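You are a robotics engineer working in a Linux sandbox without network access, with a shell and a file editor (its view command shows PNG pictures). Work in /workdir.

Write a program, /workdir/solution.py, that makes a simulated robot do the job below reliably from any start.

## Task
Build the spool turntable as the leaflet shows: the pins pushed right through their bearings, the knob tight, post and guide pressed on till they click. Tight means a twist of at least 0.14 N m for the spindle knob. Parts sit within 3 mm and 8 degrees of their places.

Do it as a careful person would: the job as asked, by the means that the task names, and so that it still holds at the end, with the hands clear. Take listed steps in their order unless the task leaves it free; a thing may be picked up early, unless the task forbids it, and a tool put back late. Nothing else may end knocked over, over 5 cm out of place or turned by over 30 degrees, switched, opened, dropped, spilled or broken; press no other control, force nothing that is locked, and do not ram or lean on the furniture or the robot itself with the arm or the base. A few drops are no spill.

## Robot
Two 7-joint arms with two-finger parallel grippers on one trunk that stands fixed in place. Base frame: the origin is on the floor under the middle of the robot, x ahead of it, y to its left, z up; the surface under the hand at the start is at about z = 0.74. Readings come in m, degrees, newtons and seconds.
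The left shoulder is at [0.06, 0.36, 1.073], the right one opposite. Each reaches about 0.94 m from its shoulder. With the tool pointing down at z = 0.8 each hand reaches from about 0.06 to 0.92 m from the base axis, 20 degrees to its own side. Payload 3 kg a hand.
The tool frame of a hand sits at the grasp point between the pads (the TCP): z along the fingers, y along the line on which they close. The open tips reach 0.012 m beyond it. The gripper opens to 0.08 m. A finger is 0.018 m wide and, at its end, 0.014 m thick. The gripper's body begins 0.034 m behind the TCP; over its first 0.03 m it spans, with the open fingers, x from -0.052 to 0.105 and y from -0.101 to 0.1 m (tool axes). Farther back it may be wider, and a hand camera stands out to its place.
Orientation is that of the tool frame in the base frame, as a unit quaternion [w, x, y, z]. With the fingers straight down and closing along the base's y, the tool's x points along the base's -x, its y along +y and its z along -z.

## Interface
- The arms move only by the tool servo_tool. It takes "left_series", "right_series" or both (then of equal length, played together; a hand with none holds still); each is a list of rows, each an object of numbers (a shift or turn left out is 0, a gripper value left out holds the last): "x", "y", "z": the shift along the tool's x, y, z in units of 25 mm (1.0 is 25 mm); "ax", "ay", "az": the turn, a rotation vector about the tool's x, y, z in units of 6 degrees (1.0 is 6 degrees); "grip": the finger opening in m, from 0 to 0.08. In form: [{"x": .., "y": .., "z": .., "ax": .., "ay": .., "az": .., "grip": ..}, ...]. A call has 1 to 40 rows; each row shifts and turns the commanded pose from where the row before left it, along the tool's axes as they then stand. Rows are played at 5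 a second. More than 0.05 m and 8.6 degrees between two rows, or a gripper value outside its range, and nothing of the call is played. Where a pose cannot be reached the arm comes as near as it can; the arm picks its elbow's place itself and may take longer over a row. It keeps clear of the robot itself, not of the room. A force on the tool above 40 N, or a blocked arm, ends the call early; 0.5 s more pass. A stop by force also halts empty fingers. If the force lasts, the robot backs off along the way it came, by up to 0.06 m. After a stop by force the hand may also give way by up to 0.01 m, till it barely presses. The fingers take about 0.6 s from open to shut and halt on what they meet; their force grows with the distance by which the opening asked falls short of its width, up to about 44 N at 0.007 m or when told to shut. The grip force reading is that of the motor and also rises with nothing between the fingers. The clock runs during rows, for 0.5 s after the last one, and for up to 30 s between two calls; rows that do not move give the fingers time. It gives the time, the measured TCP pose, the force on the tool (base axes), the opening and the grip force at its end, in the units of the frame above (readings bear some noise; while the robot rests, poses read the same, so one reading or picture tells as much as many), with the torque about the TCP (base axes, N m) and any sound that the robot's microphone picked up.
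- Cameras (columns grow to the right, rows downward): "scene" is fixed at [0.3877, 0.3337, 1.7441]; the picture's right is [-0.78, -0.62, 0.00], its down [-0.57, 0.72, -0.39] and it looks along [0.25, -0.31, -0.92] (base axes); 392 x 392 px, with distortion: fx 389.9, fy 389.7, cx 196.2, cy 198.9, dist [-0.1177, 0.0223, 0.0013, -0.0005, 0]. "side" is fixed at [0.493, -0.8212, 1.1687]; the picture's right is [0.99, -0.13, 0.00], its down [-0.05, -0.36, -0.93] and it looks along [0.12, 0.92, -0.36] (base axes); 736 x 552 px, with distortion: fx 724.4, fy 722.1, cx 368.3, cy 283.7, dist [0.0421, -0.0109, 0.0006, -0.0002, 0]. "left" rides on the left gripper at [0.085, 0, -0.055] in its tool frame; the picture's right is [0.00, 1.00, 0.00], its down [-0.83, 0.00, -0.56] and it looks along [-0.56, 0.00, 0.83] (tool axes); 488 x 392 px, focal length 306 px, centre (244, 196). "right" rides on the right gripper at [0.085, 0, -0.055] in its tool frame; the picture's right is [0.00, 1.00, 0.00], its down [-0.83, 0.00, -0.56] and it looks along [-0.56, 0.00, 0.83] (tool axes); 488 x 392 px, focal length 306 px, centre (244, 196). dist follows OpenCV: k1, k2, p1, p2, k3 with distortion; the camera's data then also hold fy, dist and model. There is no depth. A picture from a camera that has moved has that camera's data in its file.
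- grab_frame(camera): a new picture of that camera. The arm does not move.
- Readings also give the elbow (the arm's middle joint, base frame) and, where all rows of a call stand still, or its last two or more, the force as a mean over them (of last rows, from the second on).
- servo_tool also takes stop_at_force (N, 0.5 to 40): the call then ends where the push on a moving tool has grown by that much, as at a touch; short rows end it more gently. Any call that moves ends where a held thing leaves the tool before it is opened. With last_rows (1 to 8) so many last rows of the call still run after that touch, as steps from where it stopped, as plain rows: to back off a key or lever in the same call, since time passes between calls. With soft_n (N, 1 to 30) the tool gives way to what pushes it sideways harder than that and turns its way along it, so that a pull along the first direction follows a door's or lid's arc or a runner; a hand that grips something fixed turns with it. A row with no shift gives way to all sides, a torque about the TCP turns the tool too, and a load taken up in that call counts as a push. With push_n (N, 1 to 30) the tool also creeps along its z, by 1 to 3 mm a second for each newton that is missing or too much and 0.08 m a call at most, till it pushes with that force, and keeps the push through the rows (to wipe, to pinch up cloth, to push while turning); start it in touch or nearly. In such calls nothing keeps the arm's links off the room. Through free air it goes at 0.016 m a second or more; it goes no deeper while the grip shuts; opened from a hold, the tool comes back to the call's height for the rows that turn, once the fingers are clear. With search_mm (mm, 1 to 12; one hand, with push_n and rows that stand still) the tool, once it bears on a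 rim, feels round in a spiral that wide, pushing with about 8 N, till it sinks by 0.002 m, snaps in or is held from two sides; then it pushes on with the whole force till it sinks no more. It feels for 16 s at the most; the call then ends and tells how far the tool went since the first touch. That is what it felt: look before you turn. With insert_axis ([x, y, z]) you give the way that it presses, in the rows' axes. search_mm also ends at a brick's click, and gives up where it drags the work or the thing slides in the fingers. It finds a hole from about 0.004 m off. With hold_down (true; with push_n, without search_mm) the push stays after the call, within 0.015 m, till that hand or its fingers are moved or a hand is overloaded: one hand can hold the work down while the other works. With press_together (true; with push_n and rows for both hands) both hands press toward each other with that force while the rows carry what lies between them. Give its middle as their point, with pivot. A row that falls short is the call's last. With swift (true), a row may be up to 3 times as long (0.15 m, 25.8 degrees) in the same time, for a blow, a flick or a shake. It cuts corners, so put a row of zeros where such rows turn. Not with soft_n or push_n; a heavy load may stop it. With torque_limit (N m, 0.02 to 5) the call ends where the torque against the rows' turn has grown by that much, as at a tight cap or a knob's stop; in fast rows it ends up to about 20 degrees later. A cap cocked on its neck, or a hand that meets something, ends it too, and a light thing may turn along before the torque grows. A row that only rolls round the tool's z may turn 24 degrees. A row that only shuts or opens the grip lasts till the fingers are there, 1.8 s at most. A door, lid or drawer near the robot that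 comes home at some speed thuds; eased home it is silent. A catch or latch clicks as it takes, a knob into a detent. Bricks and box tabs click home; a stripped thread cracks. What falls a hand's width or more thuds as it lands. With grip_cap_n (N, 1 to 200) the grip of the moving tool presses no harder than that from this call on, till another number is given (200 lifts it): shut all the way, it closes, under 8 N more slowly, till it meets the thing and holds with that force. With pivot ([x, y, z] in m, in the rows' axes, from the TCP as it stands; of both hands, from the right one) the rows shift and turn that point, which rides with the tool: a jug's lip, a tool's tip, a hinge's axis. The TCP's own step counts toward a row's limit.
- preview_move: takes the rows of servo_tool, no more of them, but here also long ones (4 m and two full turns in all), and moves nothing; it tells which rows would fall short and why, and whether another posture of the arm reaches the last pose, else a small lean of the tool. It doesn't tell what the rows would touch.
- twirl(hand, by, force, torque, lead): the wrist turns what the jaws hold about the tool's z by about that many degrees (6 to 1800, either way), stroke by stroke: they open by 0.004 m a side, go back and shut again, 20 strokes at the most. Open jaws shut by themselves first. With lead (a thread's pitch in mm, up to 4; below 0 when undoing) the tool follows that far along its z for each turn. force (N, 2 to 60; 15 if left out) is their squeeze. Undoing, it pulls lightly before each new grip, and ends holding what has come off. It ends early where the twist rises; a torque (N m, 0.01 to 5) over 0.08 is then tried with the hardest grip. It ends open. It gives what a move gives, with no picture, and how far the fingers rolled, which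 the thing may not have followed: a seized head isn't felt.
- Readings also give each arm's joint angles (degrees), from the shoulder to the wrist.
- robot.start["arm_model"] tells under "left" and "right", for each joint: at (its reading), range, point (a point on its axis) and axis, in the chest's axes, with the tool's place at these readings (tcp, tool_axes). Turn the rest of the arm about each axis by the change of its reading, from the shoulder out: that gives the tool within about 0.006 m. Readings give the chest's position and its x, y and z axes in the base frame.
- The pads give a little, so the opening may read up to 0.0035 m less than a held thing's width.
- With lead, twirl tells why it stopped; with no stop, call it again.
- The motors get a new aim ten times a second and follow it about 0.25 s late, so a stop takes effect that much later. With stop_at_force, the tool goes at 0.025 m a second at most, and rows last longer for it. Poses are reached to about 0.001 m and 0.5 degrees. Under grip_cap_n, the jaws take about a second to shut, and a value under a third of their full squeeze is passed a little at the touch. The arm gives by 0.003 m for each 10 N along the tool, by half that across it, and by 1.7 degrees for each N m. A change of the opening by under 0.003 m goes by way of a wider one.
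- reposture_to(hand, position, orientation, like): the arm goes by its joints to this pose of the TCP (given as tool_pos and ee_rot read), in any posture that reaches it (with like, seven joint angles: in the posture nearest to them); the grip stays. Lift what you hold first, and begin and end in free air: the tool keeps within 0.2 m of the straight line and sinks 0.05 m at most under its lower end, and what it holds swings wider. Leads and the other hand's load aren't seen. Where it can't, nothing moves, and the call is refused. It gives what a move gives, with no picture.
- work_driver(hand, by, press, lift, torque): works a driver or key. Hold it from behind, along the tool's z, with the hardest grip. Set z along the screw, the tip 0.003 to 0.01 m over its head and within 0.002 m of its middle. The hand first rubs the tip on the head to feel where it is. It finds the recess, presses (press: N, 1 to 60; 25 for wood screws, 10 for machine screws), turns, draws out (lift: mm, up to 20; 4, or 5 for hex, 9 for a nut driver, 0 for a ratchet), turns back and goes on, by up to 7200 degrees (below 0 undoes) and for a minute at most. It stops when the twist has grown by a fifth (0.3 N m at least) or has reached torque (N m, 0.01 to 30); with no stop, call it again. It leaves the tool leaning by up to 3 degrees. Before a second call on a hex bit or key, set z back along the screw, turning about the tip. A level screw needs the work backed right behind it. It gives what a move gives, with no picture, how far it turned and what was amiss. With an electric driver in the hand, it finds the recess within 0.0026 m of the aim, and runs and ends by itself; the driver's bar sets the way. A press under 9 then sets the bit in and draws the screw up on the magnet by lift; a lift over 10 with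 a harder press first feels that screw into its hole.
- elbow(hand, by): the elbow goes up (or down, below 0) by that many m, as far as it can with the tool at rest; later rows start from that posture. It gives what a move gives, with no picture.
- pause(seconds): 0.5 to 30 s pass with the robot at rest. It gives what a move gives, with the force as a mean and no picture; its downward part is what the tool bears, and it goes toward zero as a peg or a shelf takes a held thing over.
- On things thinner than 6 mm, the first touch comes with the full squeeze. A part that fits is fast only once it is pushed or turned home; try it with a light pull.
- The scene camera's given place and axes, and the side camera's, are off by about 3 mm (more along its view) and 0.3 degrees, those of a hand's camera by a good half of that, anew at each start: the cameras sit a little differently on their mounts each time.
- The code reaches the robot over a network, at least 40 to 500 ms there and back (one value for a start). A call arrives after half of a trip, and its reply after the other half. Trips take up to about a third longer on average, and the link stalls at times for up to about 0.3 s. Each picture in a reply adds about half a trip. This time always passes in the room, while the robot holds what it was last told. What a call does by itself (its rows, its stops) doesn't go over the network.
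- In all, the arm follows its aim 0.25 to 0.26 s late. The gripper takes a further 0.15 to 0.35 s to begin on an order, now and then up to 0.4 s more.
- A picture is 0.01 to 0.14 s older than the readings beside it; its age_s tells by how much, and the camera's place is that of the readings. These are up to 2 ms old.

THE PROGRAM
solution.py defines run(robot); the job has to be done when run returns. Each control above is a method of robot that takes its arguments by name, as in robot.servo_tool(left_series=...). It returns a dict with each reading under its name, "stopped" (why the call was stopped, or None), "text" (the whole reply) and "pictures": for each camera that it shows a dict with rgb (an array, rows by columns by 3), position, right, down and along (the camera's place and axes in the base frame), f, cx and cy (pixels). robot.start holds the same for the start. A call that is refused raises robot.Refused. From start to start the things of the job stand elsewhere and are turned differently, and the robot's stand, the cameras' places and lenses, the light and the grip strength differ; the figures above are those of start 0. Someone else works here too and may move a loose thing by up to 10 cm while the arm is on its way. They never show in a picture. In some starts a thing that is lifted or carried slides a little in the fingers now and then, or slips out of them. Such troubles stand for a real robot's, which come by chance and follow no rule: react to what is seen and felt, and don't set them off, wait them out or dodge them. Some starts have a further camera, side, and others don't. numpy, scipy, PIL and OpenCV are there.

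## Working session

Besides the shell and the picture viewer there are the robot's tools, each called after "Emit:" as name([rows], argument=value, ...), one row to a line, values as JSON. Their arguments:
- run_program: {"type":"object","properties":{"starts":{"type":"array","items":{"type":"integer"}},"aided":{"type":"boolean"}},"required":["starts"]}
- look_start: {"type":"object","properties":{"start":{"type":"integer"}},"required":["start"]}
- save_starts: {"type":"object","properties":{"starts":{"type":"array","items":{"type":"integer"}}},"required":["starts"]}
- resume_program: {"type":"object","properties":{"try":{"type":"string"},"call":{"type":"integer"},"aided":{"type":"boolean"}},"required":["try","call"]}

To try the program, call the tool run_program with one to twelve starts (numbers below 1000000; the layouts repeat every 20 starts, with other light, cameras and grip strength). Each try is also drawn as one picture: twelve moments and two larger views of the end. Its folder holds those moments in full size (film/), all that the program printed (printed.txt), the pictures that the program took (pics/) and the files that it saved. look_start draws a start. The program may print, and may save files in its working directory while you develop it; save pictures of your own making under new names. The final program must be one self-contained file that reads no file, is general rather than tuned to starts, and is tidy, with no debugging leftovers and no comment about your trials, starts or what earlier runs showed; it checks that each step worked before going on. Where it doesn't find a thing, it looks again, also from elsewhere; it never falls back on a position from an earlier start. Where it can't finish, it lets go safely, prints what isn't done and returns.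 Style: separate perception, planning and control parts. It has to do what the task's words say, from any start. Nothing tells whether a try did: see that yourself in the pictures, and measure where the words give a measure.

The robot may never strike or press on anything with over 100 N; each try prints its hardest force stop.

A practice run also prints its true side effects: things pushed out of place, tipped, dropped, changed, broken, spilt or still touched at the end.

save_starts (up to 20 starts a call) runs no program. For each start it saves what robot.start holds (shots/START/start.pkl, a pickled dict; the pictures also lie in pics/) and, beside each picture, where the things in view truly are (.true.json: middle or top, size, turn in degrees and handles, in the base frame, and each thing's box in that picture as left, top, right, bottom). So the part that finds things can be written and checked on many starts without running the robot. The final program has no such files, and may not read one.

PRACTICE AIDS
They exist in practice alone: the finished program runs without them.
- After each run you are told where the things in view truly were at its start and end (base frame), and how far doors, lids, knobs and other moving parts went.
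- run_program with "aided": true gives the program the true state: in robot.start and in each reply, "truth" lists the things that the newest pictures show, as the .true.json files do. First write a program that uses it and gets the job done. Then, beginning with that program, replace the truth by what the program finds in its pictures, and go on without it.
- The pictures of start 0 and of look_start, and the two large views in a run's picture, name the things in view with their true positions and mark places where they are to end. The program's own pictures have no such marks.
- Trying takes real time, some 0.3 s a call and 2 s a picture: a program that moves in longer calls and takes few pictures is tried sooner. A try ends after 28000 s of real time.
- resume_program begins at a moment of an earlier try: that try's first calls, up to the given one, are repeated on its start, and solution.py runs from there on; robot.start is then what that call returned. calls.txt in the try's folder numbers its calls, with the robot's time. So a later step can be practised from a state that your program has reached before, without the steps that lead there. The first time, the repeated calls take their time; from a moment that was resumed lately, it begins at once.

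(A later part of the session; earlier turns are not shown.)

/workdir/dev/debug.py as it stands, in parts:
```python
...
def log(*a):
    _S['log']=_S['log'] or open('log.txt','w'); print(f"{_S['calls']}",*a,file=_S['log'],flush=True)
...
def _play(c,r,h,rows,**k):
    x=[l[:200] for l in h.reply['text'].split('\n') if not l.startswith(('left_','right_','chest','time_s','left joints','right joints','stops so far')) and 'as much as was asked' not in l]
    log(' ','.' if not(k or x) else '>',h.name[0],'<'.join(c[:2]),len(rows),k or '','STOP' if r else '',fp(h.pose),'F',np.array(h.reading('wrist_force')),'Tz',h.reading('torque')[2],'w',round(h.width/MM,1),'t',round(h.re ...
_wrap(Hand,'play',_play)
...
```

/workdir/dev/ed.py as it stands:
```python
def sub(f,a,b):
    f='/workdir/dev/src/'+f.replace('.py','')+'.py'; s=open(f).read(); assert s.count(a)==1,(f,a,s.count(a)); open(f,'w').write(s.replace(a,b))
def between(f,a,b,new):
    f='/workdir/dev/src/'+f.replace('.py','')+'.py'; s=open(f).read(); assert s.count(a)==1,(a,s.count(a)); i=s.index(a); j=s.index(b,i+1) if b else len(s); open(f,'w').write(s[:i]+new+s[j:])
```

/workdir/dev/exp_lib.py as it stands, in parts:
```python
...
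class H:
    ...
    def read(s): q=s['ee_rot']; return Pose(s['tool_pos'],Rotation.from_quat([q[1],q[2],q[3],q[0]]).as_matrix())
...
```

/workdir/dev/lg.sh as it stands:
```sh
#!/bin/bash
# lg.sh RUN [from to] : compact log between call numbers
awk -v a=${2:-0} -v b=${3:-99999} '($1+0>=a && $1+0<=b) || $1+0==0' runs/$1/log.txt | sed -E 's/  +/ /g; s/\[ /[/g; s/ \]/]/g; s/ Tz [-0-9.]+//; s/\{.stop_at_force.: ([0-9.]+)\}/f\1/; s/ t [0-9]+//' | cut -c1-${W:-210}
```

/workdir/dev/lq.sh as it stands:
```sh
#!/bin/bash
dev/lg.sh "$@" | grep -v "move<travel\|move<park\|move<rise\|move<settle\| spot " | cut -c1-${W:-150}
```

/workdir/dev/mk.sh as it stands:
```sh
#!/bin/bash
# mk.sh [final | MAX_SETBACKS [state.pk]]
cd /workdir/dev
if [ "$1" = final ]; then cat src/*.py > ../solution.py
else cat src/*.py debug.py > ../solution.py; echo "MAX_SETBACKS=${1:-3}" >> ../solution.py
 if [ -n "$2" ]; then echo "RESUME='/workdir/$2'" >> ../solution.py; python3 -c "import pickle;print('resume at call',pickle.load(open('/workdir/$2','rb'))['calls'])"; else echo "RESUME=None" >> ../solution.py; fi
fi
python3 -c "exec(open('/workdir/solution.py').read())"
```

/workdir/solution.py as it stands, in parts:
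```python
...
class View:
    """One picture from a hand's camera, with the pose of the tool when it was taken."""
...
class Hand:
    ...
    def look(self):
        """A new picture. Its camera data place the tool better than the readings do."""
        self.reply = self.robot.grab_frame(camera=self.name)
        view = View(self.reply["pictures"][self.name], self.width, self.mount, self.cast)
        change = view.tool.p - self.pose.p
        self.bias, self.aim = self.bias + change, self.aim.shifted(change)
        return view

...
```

Emit:
run_program(starts=[1,5,15,16,17,18,19,21,25,31], aided=true)

```text
start 1: the program ran to its end; ended at 6 s after 3 calls; force stops 0; side effects: none; picture: runs/020_start1/film.png
truly, at the start (base frame, m): turntable base middle [0.572, -0.044, 0.772], turned -89.0 degrees; ball bearing middle [0.556, 0.35, 0.757], turned 0.0 degrees; axle pin middle [0.466, 0.35, 0.753], turned -180.0 degrees; ball bearing middle [0.556, 0.295, 0.757], turned 0.0 degrees; axle pin middle [0.466, 0.295, 0.753], turned -180.0 degrees; ball bearing middle [0.556, 0.24, 0.757], turned 0.0 degrees; axle pin middle [0.466, 0.24, 0.753], turned -180.0 degrees; spool platter middle [0.484, -0.273, 0.756], turned 170.0 degrees; ball bearing middle [0.51, 0.2, 0.749], turned -90.0 degrees; spool collar middle [0.496, -0.432, 0.753], turned 118.0 degrees; spindle knob middle [0.408, -0.399, 0.752], turned -96.0 degrees; guide post middle [0.558, 0.155, 0.777], turned -90.0 degrees; filament guide middle [0.346, 0.124, 0.756], turned -9.0 degrees; bearing tray middle [0.498, 0.25, 0.748], turned -90.0 degrees; turntable leaflet middle [0.796, -0.063, 0.873], turned -84.0 degrees; platter tray middle [0.499, -0.326, 0.746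], turned -97.0 degrees
truly, at the end (base frame, m): turntable base middle [0.572, -0.044, 0.772], turned -89.0 degrees; ball bearing middle [0.556, 0.35, 0.757], turned 0.0 degrees; axle pin middle [0.466, 0.35, 0.753], turned -180.0 degrees; ball bearing middle [0.556, 0.295, 0.757], turned 0.0 degrees; axle pin middle [0.466, 0.295, 0.753], turned -180.0 degrees; ball bearing middle [0.556, 0.24, 0.757], turned 0.0 degrees; axle pin middle [0.466, 0.24, 0.753], turned -180.0 degrees; spool platter middle [0.484, -0.273, 0.756], turned 170.0 degrees; ball bearing middle [0.51, 0.2, 0.749], turned -90.0 degrees; spool collar middle [0.496, -0.432, 0.753], turned 118.0 degrees; spindle knob middle [0.408, -0.399, 0.752], turned -96.0 degrees; guide post middle [0.558, 0.155, 0.777], turned -90.0 degrees; filament guide middle [0.346, 0.124, 0.756], turned -9.0 degrees; green wiping cloth middle [0.456, 0.682, 0.763], its own corners [[0.416, 0.787, 0.742], [0.421, 0.7, 0.741], [0.52, 0.603, 0.741], [0.428, 0.728, 0.764]], 18% lying open; platter tray middle [0.499, -0.326, 0.746], turned -97.0 degrees; turntable leaflet middle [0.796, -0.063, 0.873], turned -84.0 degrees
iew(self.reply["pictures"][self.name], self.width, self.mount, self.cast)
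                                                   ^^^^^^^^^^
  File "solution.py", line 991, in width
    return self.reading("width")
           ~~~~~~~~~~~~^^^^^^^^^
  File "solution.py", line 982, in reading
    return self.reply[f"{self.name}_{what}"]
           ~~~~~~~~~~^^^^^^^^^^^^^^^^^^^^^^^
KeyError: 'right_width'

start 5: the program ran to its end; ended at 6 s after 3 calls; force stops 0; side effects: none; picture: runs/020_start5/film.png
truly, at the start (base frame, m): turntable base middle [0.609, 0.021, 0.772], turned 168.0 degrees; ball bearing middle [0.656, 0.4, 0.757], turned 0.0 degrees; axle pin middle [0.566, 0.4, 0.753], turned -180.0 degrees; ball bearing middle [0.656, 0.345, 0.757], turned 0.0 degrees; axle pin middle [0.566, 0.345, 0.753], turned -180.0 degrees; ball bearing middle [0.656, 0.29, 0.757], turned 0.0 degrees; axle pin middle [0.566, 0.29, 0.753], turned -180.0 degrees; spool platter middle [0.612, -0.221, 0.756], turned -95.0 degrees; ball bearing middle [0.61, 0.25, 0.749], turned -90.0 degrees; spool collar middle [0.679, -0.451, 0.747], turned 80.0 degrees; spindle knob middle [0.564, -0.327, 0.752], turned -89.0 degrees; guide post middle [0.658, 0.205, 0.777], turned -90.0 degrees; filament guide middle [0.428, 0.067, 0.756], turned -16.0 degrees; bearing tray middle [0.598, 0.3, 0.748], turned -90.0 degrees; platter tray middle [0.608, -0.266, 0.746], turned -95.0 degrees
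truly, at the end (base frame, m): turntable base middle [0.609, 0.021, 0.772], turned 168.0 degrees; ball bearing middle [0.656, 0.4, 0.757], turned 0.0 degrees; axle pin middle [0.566, 0.4, 0.753], turned -180.0 degrees; ball bearing middle [0.656, 0.345, 0.757], turned 0.0 degrees; axle pin middle [0.566, 0.345, 0.753], turned -180.0 degrees; ball bearing middle [0.656, 0.29, 0.757], turned 0.0 degrees; axle pin middle [0.566, 0.29, 0.753], turned -180.0 degrees; spool platter middle [0.612, -0.221, 0.756], turned -95.0 degrees; ball bearing middle [0.61, 0.25, 0.749], turned -90.0 degrees; spool collar middle [0.679, -0.451, 0.747], turned 80.0 degrees; spindle knob middle [0.564, -0.327, 0.752], turned -89.0 degrees; guide post middle [0.658, 0.205, 0.777], turned -90.0 degrees; filament guide middle [0.428, 0.067, 0.756], turned -16.0 degrees; platter tray middle [0.608, -0.266, 0.746], turned -95.0 degrees; green wiping cloth middle [0.556, 0.732, 0.763], its own corners [[0.516, 0.837, 0.742], [0.521, 0.75, 0.741], [0.62, 0.653, 0.741], [0.528, 0.778, 0.764]], 18% lying open; bearing tray middle [0.598, 0.3, 0.748], turned -90.0 degrees
iew(self.reply["pictures"][self.name], self.width, self.mount, self.cast)
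                                                   ^^^^^^^^^^
  File "solution.py", line 991, in width
    return self.reading("width")
           ~~~~~~~~~~~~^^^^^^^^^
  File "solution.py", line 982, in reading
    return self.reply[f"{self.name}_{what}"]
           ~~~~~~~~~~^^^^^^^^^^^^^^^^^^^^^^^
KeyError: 'right_width'

start 15: the program ran to its end; ended at 4 s after 3 calls; force stops 0; side effects: none; picture: runs/020_start15/film.png
truly, at the start (base frame, m): turntable base middle [0.518, 0.072, 0.772], turned -94.0 degrees; ball bearing middle [0.548, 0.451, 0.757], turned -5.0 degrees; axle pin middle [0.458, 0.459, 0.753], turned 175.0 degrees; ball bearing middle [0.543, 0.396, 0.757], turned -5.0 degrees; axle pin middle [0.453, 0.405, 0.753], turned 175.0 degrees; ball bearing middle [0.538, 0.341, 0.757], turned -5.0 degrees; axle pin middle [0.448, 0.35, 0.753], turned 175.0 degrees; spool platter middle [0.52, -0.185, 0.756], turned -79.0 degrees; ball bearing middle [0.488, 0.306, 0.749], turned -95.0 degrees; spool collar middle [0.534, -0.446, 0.747], turned 66.0 degrees; spindle knob middle [0.348, -0.188, 0.746], turned 66.0 degrees; guide post middle [0.531, 0.257, 0.777], turned -95.0 degrees; filament guide middle [0.402, 0.283, 0.762], turned -37.0 degrees; bearing tray middle [0.48, 0.357, 0.748], turned -95.0 degrees; platter tray middle [0.528, -0.23, 0.746], turned -79.0 degrees; turntable leaflet middle [0.822, 0.175, 0.873], turned -92.0 degrees
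truly, at the end (base frame, m): turntable base middle [0.518, 0.072, 0.772], turned -94.0 degrees; ball bearing middle [0.548, 0.451, 0.757], turned -5.0 degrees; axle pin middle [0.458, 0.459, 0.753], turned 175.0 degrees; ball bearing middle [0.543, 0.396, 0.757], turned -5.0 degrees; axle pin middle [0.453, 0.405, 0.753], turned 175.0 degrees; ball bearing middle [0.538, 0.341, 0.757], turned -5.0 degrees; axle pin middle [0.448, 0.35, 0.753], turned 175.0 degrees; spool platter middle [0.52, -0.185, 0.756], turned -79.0 degrees; ball bearing middle [0.488, 0.306, 0.749], turned -95.0 degrees; spool collar middle [0.534, -0.446, 0.747], turned 66.0 degrees; spindle knob middle [0.348, -0.188, 0.746], turned 66.0 degrees; guide post middle [0.531, 0.257, 0.777], turned -95.0 degrees; filament guide middle [0.402, 0.283, 0.762], turned -37.0 degrees; platter tray middle [0.528, -0.23, 0.746], turned -79.0 degrees; bearing tray middle [0.48, 0.357, 0.748], turned -95.0 degrees; green wiping cloth middle [0.456, 0.782, 0.763], its own corners [[0.416, 0.887, 0.742], [0.421, 0.8, 0.741], [0.52, 0.703, 0.741], [0.428, 0.828, 0.764]], 18% lying open
iew(self.reply["pictures"][self.name], self.width, self.mount, self.cast)
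                                                   ^^^^^^^^^^
  File "solution.py", line 991, in width
    return self.reading("width")
           ~~~~~~~~~~~~^^^^^^^^^
  File "solution.py", line 982, in reading
    return self.reply[f"{self.name}_{what}"]
           ~~~~~~~~~~^^^^^^^^^^^^^^^^^^^^^^^
KeyError: 'right_width'

start 16: the program ran to its end; ended at 5 s after 3 calls; force stops 0; side effects: none; picture: runs/020_start16/film.png
truly, at the start (base frame, m): turntable base middle [0.531, 0.009, 0.772], turned 83.0 degrees; ball bearing middle [0.656, 0.4, 0.757], turned 0.0 degrees; axle pin middle [0.566, 0.4, 0.753], turned -180.0 degrees; ball bearing middle [0.656, 0.345, 0.757], turned 0.0 degrees; axle pin middle [0.566, 0.345, 0.753], turned -180.0 degrees; ball bearing middle [0.656, 0.29, 0.757], turned 0.0 degrees; axle pin middle [0.566, 0.29, 0.753], turned -180.0 degrees; spool platter middle [0.618, -0.231, 0.756], turned -18.0 degrees; ball bearing middle [0.61, 0.25, 0.749], turned -90.0 degrees; spool collar middle [0.449, -0.221, 0.747], turned -30.0 degrees; spindle knob middle [0.486, -0.474, 0.746], turned -21.0 degrees; guide post middle [0.658, 0.205, 0.777], turned -90.0 degrees; filament guide middle [0.538, 0.233, 0.762], turned -166.0 degrees; bearing tray middle [0.598, 0.3, 0.748], turned -90.0 degrees; platter tray middle [0.598, -0.28, 0.746], turned -90.0 degrees
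truly, at the end (base frame, m): turntable base middle [0.531, 0.009, 0.772], turned 83.0 degrees; ball bearing middle [0.656, 0.4, 0.757], turned 0.0 degrees; axle pin middle [0.566, 0.4, 0.753], turned -180.0 degrees; ball bearing middle [0.656, 0.345, 0.757], turned 0.0 degrees; axle pin middle [0.566, 0.345, 0.753], turned -180.0 degrees; ball bearing middle [0.656, 0.29, 0.757], turned 0.0 degrees; axle pin middle [0.566, 0.29, 0.753], turned -180.0 degrees; spool platter middle [0.618, -0.231, 0.756], turned -18.0 degrees; ball bearing middle [0.61, 0.25, 0.749], turned -90.0 degrees; spool collar middle [0.449, -0.221, 0.747], turned -30.0 degrees; spindle knob middle [0.486, -0.474, 0.746], turned -21.0 degrees; guide post middle [0.658, 0.205, 0.777], turned -90.0 degrees; filament guide middle [0.538, 0.233, 0.762], turned -166.0 degrees; platter tray middle [0.598, -0.28, 0.746], turned -90.0 degrees; bearing tray middle [0.598, 0.3, 0.748], turned -90.0 degrees
iew(self.reply["pictures"][self.name], self.width, self.mount, self.cast)
                                                   ^^^^^^^^^^
  File "solution.py", line 991, in width
    return self.reading("width")
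           ~~~~~~~~~~~~^^^^^^^^^
  File "solution.py", line 982, in reading
    return self.reply[f"{self.name}_{what}"]
           ~~~~~~~~~~^^^^^^^^^^^^^^^^^^^^^^^
KeyError: 'right_width'

start 17: the program ran to its end; ended at 6 s after 3 calls; force stops 0; side effects: none; picture: runs/020_start17/film.png
truly, at the start (base frame, m): turntable base middle [0.594, 0.083, 0.772], turned -88.0 degrees; ball bearing middle [0.609, 0.46, 0.757], turned 1.0 degrees; axle pin middle [0.519, 0.458, 0.753], turned -179.0 degrees; ball bearing middle [0.61, 0.405, 0.757], turned 1.0 degrees; axle pin middle [0.52, 0.403, 0.753], turned -179.0 degrees; ball bearing middle [0.612, 0.35, 0.757], turned 1.0 degrees; axle pin middle [0.522, 0.348, 0.753], turned -179.0 degrees; spool platter middle [0.53, -0.171, 0.756], turned -94.0 degrees; ball bearing middle [0.566, 0.309, 0.749], turned -89.0 degrees; spool collar middle [0.445, -0.432, 0.747], turned 25.0 degrees; spindle knob middle [0.653, -0.398, 0.746], turned 59.0 degrees; guide post middle [0.615, 0.265, 0.777], turned -89.0 degrees; filament guide middle [0.42, 0.147, 0.756], turned 162.0 degrees; bearing tray middle [0.553, 0.359, 0.748], turned -89.0 degrees; turntable leaflet middle [0.871, 0.067, 0.873], turned -98.0 degrees; platter tray middle [0.527, -0.216, 0.746], turned -94.0 degrees
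truly, at the end (base frame, m): turntable base middle [0.594, 0.083, 0.772], turned -88.0 degrees; ball bearing middle [0.609, 0.46, 0.757], turned 1.0 degrees; axle pin middle [0.519, 0.458, 0.753], turned -179.0 degrees; ball bearing middle [0.61, 0.405, 0.757], turned 1.0 degrees; axle pin middle [0.52, 0.403, 0.753], turned -179.0 degrees; ball bearing middle [0.612, 0.35, 0.757], turned 1.0 degrees; axle pin middle [0.522, 0.348, 0.753], turned -179.0 degrees; spool platter middle [0.53, -0.171, 0.756], turned -94.0 degrees; ball bearing middle [0.566, 0.309, 0.749], turned -89.0 degrees; spool collar middle [0.445, -0.432, 0.747], turned 25.0 degrees; spindle knob middle [0.653, -0.398, 0.746], turned 59.0 degrees; guide post middle [0.615, 0.265, 0.777], turned -89.0 degrees; filament guide middle [0.42, 0.147, 0.756], turned 162.0 degrees; platter tray middle [0.527, -0.216, 0.746], turned -94.0 degrees; bearing tray middle [0.553, 0.359, 0.748], turned -89.0 degrees
iew(self.reply["pictures"][self.name], self.width, self.mount, self.cast)
                                                   ^^^^^^^^^^
  File "solution.py", line 991, in width
    return self.reading("width")
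           ~~~~~~~~~~~~^^^^^^^^^
  File "solution.py", line 982, in reading
    return self.reply[f"{self.name}_{what}"]
           ~~~~~~~~~~^^^^^^^^^^^^^^^^^^^^^^^
KeyError: 'right_width'

start 18: the program ran to its end; ended at 5 s after 3 calls; force stops 0; side effects: none; picture: runs/020_start18/film.png
truly, at the start (base frame, m): turntable base middle [0.602, -0.01, 0.772], turned 90.0 degrees; ball bearing middle [0.589, 0.393, 0.757], turned -2.0 degrees; axle pin middle [0.499, 0.396, 0.753], turned 178.0 degrees; ball bearing middle [0.587, 0.338, 0.757], turned -2.0 degrees; axle pin middle [0.497, 0.341, 0.753], turned 178.0 degrees; ball bearing middle [0.586, 0.283, 0.757], turned -2.0 degrees; axle pin middle [0.496, 0.286, 0.753], turned 178.0 degrees; spool platter middle [0.521, -0.218, 0.756], turned -90.0 degrees; ball bearing middle [0.54, 0.224, 0.749], turned 149.0 degrees; spool collar middle [0.661, -0.5, 0.747], turned -112.0 degrees; spindle knob middle [0.403, -0.297, 0.746], turned -168.0 degrees; guide post middle [0.584, 0.198, 0.777], turned -92.0 degrees; filament guide middle [0.449, 0.173, 0.762], turned -111.0 degrees; bearing tray middle [0.527, 0.295, 0.748], turned -92.0 degrees; platter tray middle [0.548, -0.28, 0.746], turned -90.0 degrees; turntable leaflet middle [0.86, 0.093, 0.873], turned -74.0 degrees
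truly, at the end (base frame, m): turntable base middle [0.602, -0.01, 0.772], turned 90.0 degrees; ball bearing middle [0.589, 0.393, 0.757], turned -2.0 degrees; axle pin middle [0.499, 0.396, 0.753], turned 178.0 degrees; ball bearing middle [0.587, 0.338, 0.757], turned -2.0 degrees; axle pin middle [0.497, 0.341, 0.753], turned 178.0 degrees; ball bearing middle [0.586, 0.283, 0.757], turned -2.0 degrees; axle pin middle [0.496, 0.286, 0.753], turned 178.0 degrees; spool platter middle [0.521, -0.218, 0.756], turned -90.0 degrees; ball bearing middle [0.54, 0.224, 0.749], turned 149.0 degrees; spool collar middle [0.661, -0.5, 0.747], turned -112.0 degrees; spindle knob middle [0.403, -0.297, 0.746], turned -168.0 degrees; guide post middle [0.584, 0.198, 0.777], turned -92.0 degrees; filament guide middle [0.449, 0.173, 0.762], turned -111.0 degrees; platter tray middle [0.548, -0.28, 0.746], turned -90.0 degrees; bearing tray middle [0.527, 0.295, 0.748], turned -92.0 degrees
iew(self.reply["pictures"][self.name], self.width, self.mount, self.cast)
                                                   ^^^^^^^^^^
  File "solution.py", line 991, in width
    return self.reading("width")
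           ~~~~~~~~~~~~^^^^^^^^^
  File "solution.py", line 982, in reading
    return self.reply[f"{self.name}_{what}"]
           ~~~~~~~~~~^^^^^^^^^^^^^^^^^^^^^^^
KeyError: 'right_width'

start 19: the program ran to its end; ended at 5 s after 3 calls; force stops 0; side effects: none; picture: runs/020_start19/film.png
truly, at the start (base frame, m): turntable base middle [0.571, 0.11, 0.772], turned -76.0 degrees; ball bearing middle [0.56, 0.5, 0.757], turned 1.0 degrees; axle pin middle [0.47, 0.499, 0.753], turned -179.0 degrees; ball bearing middle [0.56, 0.445, 0.757], turned 1.0 degrees; axle pin middle [0.47, 0.444, 0.753], turned -179.0 degrees; ball bearing middle [0.561, 0.39, 0.757], turned 1.0 degrees; axle pin middle [0.471, 0.389, 0.753], turned -179.0 degrees; spool platter middle [0.521, -0.127, 0.756], turned -167.0 degrees; ball bearing middle [0.515, 0.35, 0.749], turned -89.0 degrees; spool collar middle [0.72, -0.271, 0.747], turned -177.0 degrees; spindle knob middle [0.457, -0.388, 0.746], turned -59.0 degrees; guide post middle [0.564, 0.305, 0.777], turned -89.0 degrees; filament guide middle [0.418, 0.308, 0.762], turned -116.0 degrees; bearing tray middle [0.502, 0.4, 0.748], turned -89.0 degrees; platter tray middle [0.498, -0.18, 0.746], turned -90.0 degrees
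truly, at the end (base frame, m): turntable base middle [0.571, 0.11, 0.772], turned -76.0 degrees; ball bearing middle [0.56, 0.5, 0.757], turned 1.0 degrees; axle pin middle [0.47, 0.499, 0.753], turned -179.0 degrees; ball bearing middle [0.56, 0.445, 0.757], turned 1.0 degrees; axle pin middle [0.47, 0.444, 0.753], turned -179.0 degrees; ball bearing middle [0.561, 0.39, 0.757], turned 1.0 degrees; axle pin middle [0.471, 0.389, 0.753], turned -179.0 degrees; spool platter middle [0.521, -0.127, 0.756], turned -167.0 degrees; ball bearing middle [0.515, 0.35, 0.749], turned -89.0 degrees; spool collar middle [0.72, -0.271, 0.747], turned -177.0 degrees; spindle knob middle [0.457, -0.388, 0.746], turned -59.0 degrees; guide post middle [0.564, 0.305, 0.777], turned -89.0 degrees; filament guide middle [0.418, 0.308, 0.762], turned -116.0 degrees; platter tray middle [0.498, -0.18, 0.746], turned -90.0 degrees; bearing tray middle [0.502, 0.4, 0.748], turned -89.0 degrees; green wiping cloth middle [0.456, 0.832, 0.763], its own corners [[0.417, 0.937, 0.742], [0.421, 0.849, 0.741], [0.521, 0.753, 0.741], [0.428, 0.878, 0.764]], 18% lying open
iew(self.reply["pictures"][self.name], self.width, self.mount, self.cast)
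                                                   ^^^^^^^^^^
  File "solution.py", line 991, in width
    return self.reading("width")
           ~~~~~~~~~~~~^^^^^^^^^
  File "solution.py", line 982, in reading
    return self.reply[f"{self.name}_{what}"]
           ~~~~~~~~~~^^^^^^^^^^^^^^^^^^^^^^^
KeyError: 'right_width'

start 21: the program ran to its end; ended at 5 s after 3 calls; force stops 0; side effects: none; picture: runs/020_start21/film.png
truly, at the start (base frame, m): turntable base middle [0.572, -0.044, 0.772], turned -89.0 degrees; ball bearing middle [0.556, 0.35, 0.757], turned 0.0 degrees; axle pin middle [0.466, 0.35, 0.753], turned -180.0 degrees; ball bearing middle [0.556, 0.295, 0.757], turned 0.0 degrees; axle pin middle [0.466, 0.295, 0.753], turned -180.0 degrees; ball bearing middle [0.556, 0.24, 0.757], turned 0.0 degrees; axle pin middle [0.466, 0.24, 0.753], turned -180.0 degrees; spool platter middle [0.484, -0.273, 0.756], turned 170.0 degrees; ball bearing middle [0.51, 0.2, 0.749], turned -90.0 degrees; spool collar middle [0.496, -0.432, 0.753], turned 118.0 degrees; spindle knob middle [0.408, -0.399, 0.752], turned -96.0 degrees; guide post middle [0.558, 0.155, 0.777], turned -90.0 degrees; filament guide middle [0.346, 0.124, 0.756], turned -9.0 degrees; bearing tray middle [0.498, 0.25, 0.748], turned -90.0 degrees; platter tray middle [0.499, -0.326, 0.746], turned -97.0 degrees; turntable leaflet middle [0.796, -0.063, 0.873], turned -84.0 degrees
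truly, at the end (base frame, m): turntable base middle [0.572, -0.044, 0.772], turned -89.0 degrees; ball bearing middle [0.556, 0.35, 0.757], turned 0.0 degrees; axle pin middle [0.466, 0.35, 0.753], turned -180.0 degrees; ball bearing middle [0.556, 0.295, 0.757], turned 0.0 degrees; axle pin middle [0.466, 0.295, 0.753], turned -180.0 degrees; ball bearing middle [0.556, 0.24, 0.757], turned 0.0 degrees; axle pin middle [0.466, 0.24, 0.753], turned -180.0 degrees; spool platter middle [0.484, -0.273, 0.756], turned 170.0 degrees; ball bearing middle [0.51, 0.2, 0.749], turned -90.0 degrees; spool collar middle [0.496, -0.432, 0.753], turned 118.0 degrees; spindle knob middle [0.408, -0.399, 0.752], turned -96.0 degrees; guide post middle [0.558, 0.155, 0.777], turned -90.0 degrees; filament guide middle [0.346, 0.124, 0.756], turned -9.0 degrees; green wiping cloth middle [0.456, 0.682, 0.763], its own corners [[0.416, 0.787, 0.742], [0.421, 0.7, 0.741], [0.52, 0.603, 0.741], [0.428, 0.728, 0.764]], 18% lying open; platter tray middle [0.499, -0.326, 0.746], turned -97.0 degrees; turntable leaflet middle [0.796, -0.063, 0.873], turned -84.0 degrees
iew(self.reply["pictures"][self.name], self.width, self.mount, self.cast)
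                                                   ^^^^^^^^^^
  File "solution.py", line 991, in width
    return self.reading("width")
           ~~~~~~~~~~~~^^^^^^^^^
  File "solution.py", line 982, in reading
    return self.reply[f"{self.name}_{what}"]
           ~~~~~~~~~~^^^^^^^^^^^^^^^^^^^^^^^
KeyError: 'right_width'

start 25: the program ran to its end; ended at 5 s after 3 calls; force stops 0; side effects: none; picture: runs/020_start25/film.png
truly, at the start (base frame, m): turntable base middle [0.609, 0.021, 0.772], turned 168.0 degrees; ball bearing middle [0.657, 0.4, 0.757], turned 0.0 degrees; axle pin middle [0.567, 0.4, 0.753], turned -180.0 degrees; ball bearing middle [0.657, 0.345, 0.757], turned 0.0 degrees; axle pin middle [0.567, 0.345, 0.753], turned -180.0 degrees; ball bearing middle [0.657, 0.29, 0.757], turned 0.0 degrees; axle pin middle [0.567, 0.29, 0.753], turned -180.0 degrees; spool platter middle [0.612, -0.221, 0.756], turned -95.0 degrees; ball bearing middle [0.61, 0.25, 0.749], turned -90.0 degrees; spool collar middle [0.679, -0.452, 0.747], turned 80.0 degrees; spindle knob middle [0.564, -0.327, 0.752], turned -89.0 degrees; guide post middle [0.658, 0.205, 0.777], turned -90.0 degrees; filament guide middle [0.428, 0.067, 0.756], turned -16.0 degrees; bearing tray middle [0.598, 0.3, 0.748], turned -90.0 degrees; platter tray middle [0.608, -0.266, 0.746], turned -95.0 degrees
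truly, at the end (base frame, m): turntable base middle [0.609, 0.021, 0.772], turned 168.0 degrees; ball bearing middle [0.657, 0.4, 0.757], turned 0.0 degrees; axle pin middle [0.567, 0.4, 0.753], turned -180.0 degrees; ball bearing middle [0.657, 0.345, 0.757], turned 0.0 degrees; axle pin middle [0.567, 0.345, 0.753], turned -180.0 degrees; ball bearing middle [0.657, 0.29, 0.757], turned 0.0 degrees; axle pin middle [0.567, 0.29, 0.753], turned -180.0 degrees; spool platter middle [0.612, -0.221, 0.756], turned -95.0 degrees; ball bearing middle [0.61, 0.25, 0.749], turned -90.0 degrees; spool collar middle [0.679, -0.452, 0.747], turned 80.0 degrees; spindle knob middle [0.564, -0.327, 0.752], turned -89.0 degrees; guide post middle [0.658, 0.205, 0.777], turned -90.0 degrees; filament guide middle [0.428, 0.067, 0.756], turned -16.0 degrees; platter tray middle [0.608, -0.266, 0.746], turned -95.0 degrees; green wiping cloth middle [0.556, 0.732, 0.763], its own corners [[0.517, 0.837, 0.742], [0.521, 0.749, 0.741], [0.621, 0.653, 0.741], [0.528, 0.778, 0.764]], 18% lying open; bearing tray middle [0.598, 0.3, 0.748], turned -90.0 degrees
iew(self.reply["pictures"][self.name], self.width, self.mount, self.cast)
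                                                   ^^^^^^^^^^
  File "solution.py", line 991, in width
    return self.reading("width")
           ~~~~~~~~~~~~^^^^^^^^^
  File "solution.py", line 982, in reading
    return self.reply[f"{self.name}_{what}"]
           ~~~~~~~~~~^^^^^^^^^^^^^^^^^^^^^^^
KeyError: 'right_width'

start 31: the program ran to its end; ended at 5 s after 3 calls; force stops 0; side effects: none; picture: runs/020_start31/film.png
truly, at the start (base frame, m): turntable base middle [0.487, 0.156, 0.772], turned -139.0 degrees; ball bearing middle [0.607, 0.55, 0.757], turned 0.0 degrees; axle pin middle [0.517, 0.55, 0.753], turned -180.0 degrees; ball bearing middle [0.607, 0.495, 0.757], turned 0.0 degrees; axle pin middle [0.517, 0.495, 0.753], turned -180.0 degrees; ball bearing middle [0.607, 0.44, 0.757], turned 0.0 degrees; axle pin middle [0.517, 0.44, 0.753], turned -180.0 degrees; spool platter middle [0.548, -0.085, 0.756], turned -90.0 degrees; ball bearing middle [0.56, 0.4, 0.749], turned -90.0 degrees; spool collar middle [0.504, -0.341, 0.747], turned 71.0 degrees; spindle knob middle [0.463, -0.21, 0.752], turned 115.0 degrees; guide post middle [0.608, 0.355, 0.777], turned -90.0 degrees; filament guide middle [0.462, 0.354, 0.762], turned 134.0 degrees; platter tray middle [0.548, -0.13, 0.746], turned -90.0 degrees; bearing tray middle [0.548, 0.45, 0.748], turned -90.0 degrees; turntable leaflet middle [0.858, 0.175, 0.873], turned -109.0 degrees
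truly, at the end (base frame, m): turntable base middle [0.487, 0.156, 0.772], turned -139.0 degrees; ball bearing middle [0.607, 0.55, 0.757], turned 0.0 degrees; axle pin middle [0.517, 0.55, 0.753], turned -180.0 degrees; ball bearing middle [0.607, 0.495, 0.757], turned 0.0 degrees; axle pin middle [0.517, 0.495, 0.753], turned -180.0 degrees; ball bearing middle [0.607, 0.44, 0.757], turned 0.0 degrees; axle pin middle [0.517, 0.44, 0.753], turned -180.0 degrees; spool platter middle [0.548, -0.085, 0.756], turned -90.0 degrees; ball bearing middle [0.56, 0.4, 0.749], turned -90.0 degrees; spool collar middle [0.504, -0.341, 0.747], turned 71.0 degrees; spindle knob middle [0.463, -0.21, 0.752], turned 115.0 degrees; guide post middle [0.608, 0.355, 0.777], turned -90.0 degrees; filament guide middle [0.462, 0.354, 0.762], turned 134.0 degrees; platter tray middle [0.548, -0.13, 0.746], turned -90.0 degrees; bearing tray middle [0.548, 0.45, 0.748], turned -90.0 degrees
iew(self.reply["pictures"][self.name], self.width, self.mount, self.cast)
                                                   ^^^^^^^^^^
  File "solution.py", line 991, in width
    return self.reading("width")
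           ~~~~~~~~~~~~^^^^^^^^^
  File "solution.py", line 982, in reading
    return self.reply[f"{self.name}_{what}"]
           ~~~~~~~~~~^^^^^^^^^^^^^^^^^^^^^^^
KeyError: 'right_width'
```

```bash
cd /workdir; cat > /tmp/e.py <<'E'
exec(open('/workdir/dev/ed.py').read())
sub('f_hand','''        self.reply = self.robot.grab_frame(camera=self.name)
        view = View(self.reply["pictures"][self.name], self.width, self.mount, self.cast)
''','''        picture = self.robot.grab_frame(camera=self.name)["pictures"][self.name]
        view = View(picture, self.width, self.mount, self.cast)
''')
E
python3 /tmp/e.py; dev/mk.sh 9; python3 -m pyflakes solution.py 2>&1 | head -5; rm -rf runs/020_*
```

```text
python3.13: No module named pyflakes
```

Emit:
run_program(starts=[1], aided=true)

```text
start 1: the program ran to its end; ended at 927 s after 467 calls; force stops 0; side effects: none; picture: runs/021_start1/film.png
truly, at the start (base frame, m): turntable base middle [0.572, -0.044, 0.772], turned -89.0 degrees; ball bearing middle [0.556, 0.35, 0.757], turned 0.0 degrees; axle pin middle [0.466, 0.35, 0.753], turned -180.0 degrees; ball bearing middle [0.556, 0.295, 0.757], turned 0.0 degrees; axle pin middle [0.466, 0.295, 0.753], turned -180.0 degrees; ball bearing middle [0.556, 0.24, 0.757], turned 0.0 degrees; axle pin middle [0.466, 0.24, 0.753], turned -180.0 degrees; spool platter middle [0.484, -0.273, 0.756], turned 170.0 degrees; ball bearing middle [0.51, 0.2, 0.749], turned -90.0 degrees; spool collar middle [0.496, -0.432, 0.753], turned 118.0 degrees; spindle knob middle [0.408, -0.399, 0.752], turned -96.0 degrees; guide post middle [0.558, 0.155, 0.777], turned -90.0 degrees; filament guide middle [0.346, 0.124, 0.756], turned -9.0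 degrees; bearing tray middle [0.498, 0.25, 0.748], turned -90.0 degrees; turntable leaflet middle [0.796, -0.063, 0.873], turned -84.0 degrees; platter tray middle [0.499, -0.326, 0.746], turned -97.0 degrees
truly, at the end (base frame, m): turntable base middle [0.547, -0.047, 0.772], turned -87.0 degrees; ball bearing middle [0.592, -0.041, 0.761], turned -117.0 degrees; axle pin middle [0.543, 0.043, 0.762], turned -178.0 degrees; ball bearing middle [0.543, 0.035, 0.761], turned 2.0 degrees; axle pin middle [0.598, -0.044, 0.762], turned -118.0 degrees; ball bearing middle [0.502, -0.044, 0.761], turned 123.0 degrees; axle pin middle [0.495, -0.048, 0.762], turned -57.0 degrees; spool platter middle [0.546, -0.016, 0.782], turned 91.0 degrees; ball bearing middle [0.546, -0.016, 0.79], turned -31.0 degrees; spool collar middle [0.546, -0.016, 0.784], turned 90.0 degrees; spindle knob middle [0.545, -0.017, 0.801], turned 74.0 degrees; guide post middle [0.551, -0.138, 0.78], turned -118.0 degrees; filament guide middle [0.551, -0.138, 0.815], turned 92.0 degrees; green wiping cloth middle [0.456, 0.682, 0.763], its own corners [[0.416, 0.787, 0.742], [0.421, 0.7, 0.741], [0.52, 0.603, 0.741], [0.428, 0.728, 0.764]], 18% lying open; printed pulley middle [0.398, -0.73, 0.753], turned -90.0 degrees; cable clip packet middle [0.498, -0.725, 0.753], turned -86.0 degrees
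knob tight on the spindle: the knob is no longer where it was seen.
The turntable is built.
```

```bash
cd /workdir; cat > dev/ev.sh <<'E'
#!/bin/bash
# ev.sh RUNNUMBER : setbacks, slides, force stops per start
for d in runs/$1_*; do echo "== ${d#runs/} $(grep END $d/log.txt)"; awk '/STEP/{s=$3" "$4} /SETBACK/{print "  "s": "substr($0,1,100)} /passed its limit/{print "  FORCE "substr($0,1,60)} /search_mm/{print "  "s": "$1" search"} /leads upright/{if(n++)print "  "s": "$1" resurvey"} / held /{ if(match($0,/ d \[[^]]*\]/)){split(substr($0,RSTART+4,RLENGTH-5),a," "); if(a[3]>1||a[3]<-1) print "  "s": "$1" slid "substr($0,RSTART)}}' $d/log.txt; done
E
chmod +x dev/ev.sh; dev/ev.sh 021; dev/lq.sh 021_start1 30 42
```

```text
== 021_start1 467 END done 12
  bearing 3: 100 search
  pin 2: 169 slid  d [-0.   0.   1.7] [ 0.   0.7 -0. ] 0.94
  bearing in: 273 search
  knob tight: 315 SETBACK the knob is no longer where it was seen
30 refine upright bearing [555.1 350.6 746.3]|1 0.54
32 take [554.8 350.5 746.3]|1 d [-0.3 -0.1 -0.] -0.0 0.8
33 > l probe<reach_down 5 f3.0 [554.7 350.4 782.]|0 F [-0.9 0. -0.2] w 18.5 
34 settle err [-0. -0.1 -0.2]
35 > l probe<reach_down 7 f3.0 [554.8 350.3 768.]|0 F [1.6 -0.2 -0.2] w 18.5 
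36 > l grasp<take 1 {'grip_cap_n': 7} [554.9 350.3 768.1]|0 F [1. -0.1 0.2] w 6.9 
37 > l grasp<take 1 {'grip_cap_n': 200} [554.9 350.3 768.1]|0 F [0.4 0.5 -0.6] w 6.9 
40 held upright bearing [0.2 0. 21.8] d [0.1 0. 0.] [-0. -0. -0.] 0.93
40 follow [569.9 -14.1 739.7]|-88 d [-0.3 -0.7 0.] 0.1 0.84
42 > l probe<bring 4 f3.0 [616. -38.8 795.3]|-119 F [0.3 0.1 -0.4] w 6.9 
```

```bash
cd /workdir; grep -A1 "grasp<take" runs/021_start1/log.txt | grep -o "w [0-9.]* t [0-9]*" | tr '\n' ';'; echo; grep "set_opening<take" runs/019_start0/log.txt | grep -o "w [0-9.]* " | tr '\n' ';'; echo; grep "set_opening<take" runs/019_start1/log.txt | grep -o "w [0-9.]* " | tr '\n' ';'; echo; grep "shows_at" runs/021_start1/log.txt | awk '{print $1,$NF}' | tr '\n' ';'
```

```text
w 6.9 t 95;w 6.9 t 96;w 6.9 t 98;w 6.9 t 140;w 6.9 t 140;w 6.9 t 143;w 6.9 t 180;w 6.9 t 181;w 6.9 t 184;w 13.6 t 291;w 13.1 t 293;w 13.1 t 295;w 13.7 t 345;w 13.3 t 346;w 13.3 t 349;w 13.4 t 396;w 12.8 t 398;w 12.8 t 400;w 35.9 t 453;w 35.7 t 454;w 35.7 t 457;w 21.4 t 506;w 21.1 t 507;w 21.1 t 510;w 50.1 t 569;w 49.7 t 570;w 49.7 t 573;w 29.6 t 649;w 29.2 t 650;w 28.2 t 652;w 14.6 t 840;w 14.1 t 842;w 14.1 t 844;w 8.1 t 890;w 8.1 t 891;w 8.1 t 893;
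w 6.7 ;w 6.9 ;w 6.9 ;w 13.1 ;w 13.0 ;w 12.9 ;w 35.0 ;w 20.7 ;w 50.0 ;w 29.0 ;w 14.1 ;w 7.6 ;
w 7.0 ;w 6.7 ;w 6.8 ;w 12.9 ;w 13.1 ;
```

```bash
cd /workdir; sed -i "s/'w',round(h.width\/MM,1),'t'/'w',round(h.width\/MM,1),round(h.reading('grasp_force')),'t'/" dev/debug.py; dev/mk.sh 9
```

```text
(no output)
```

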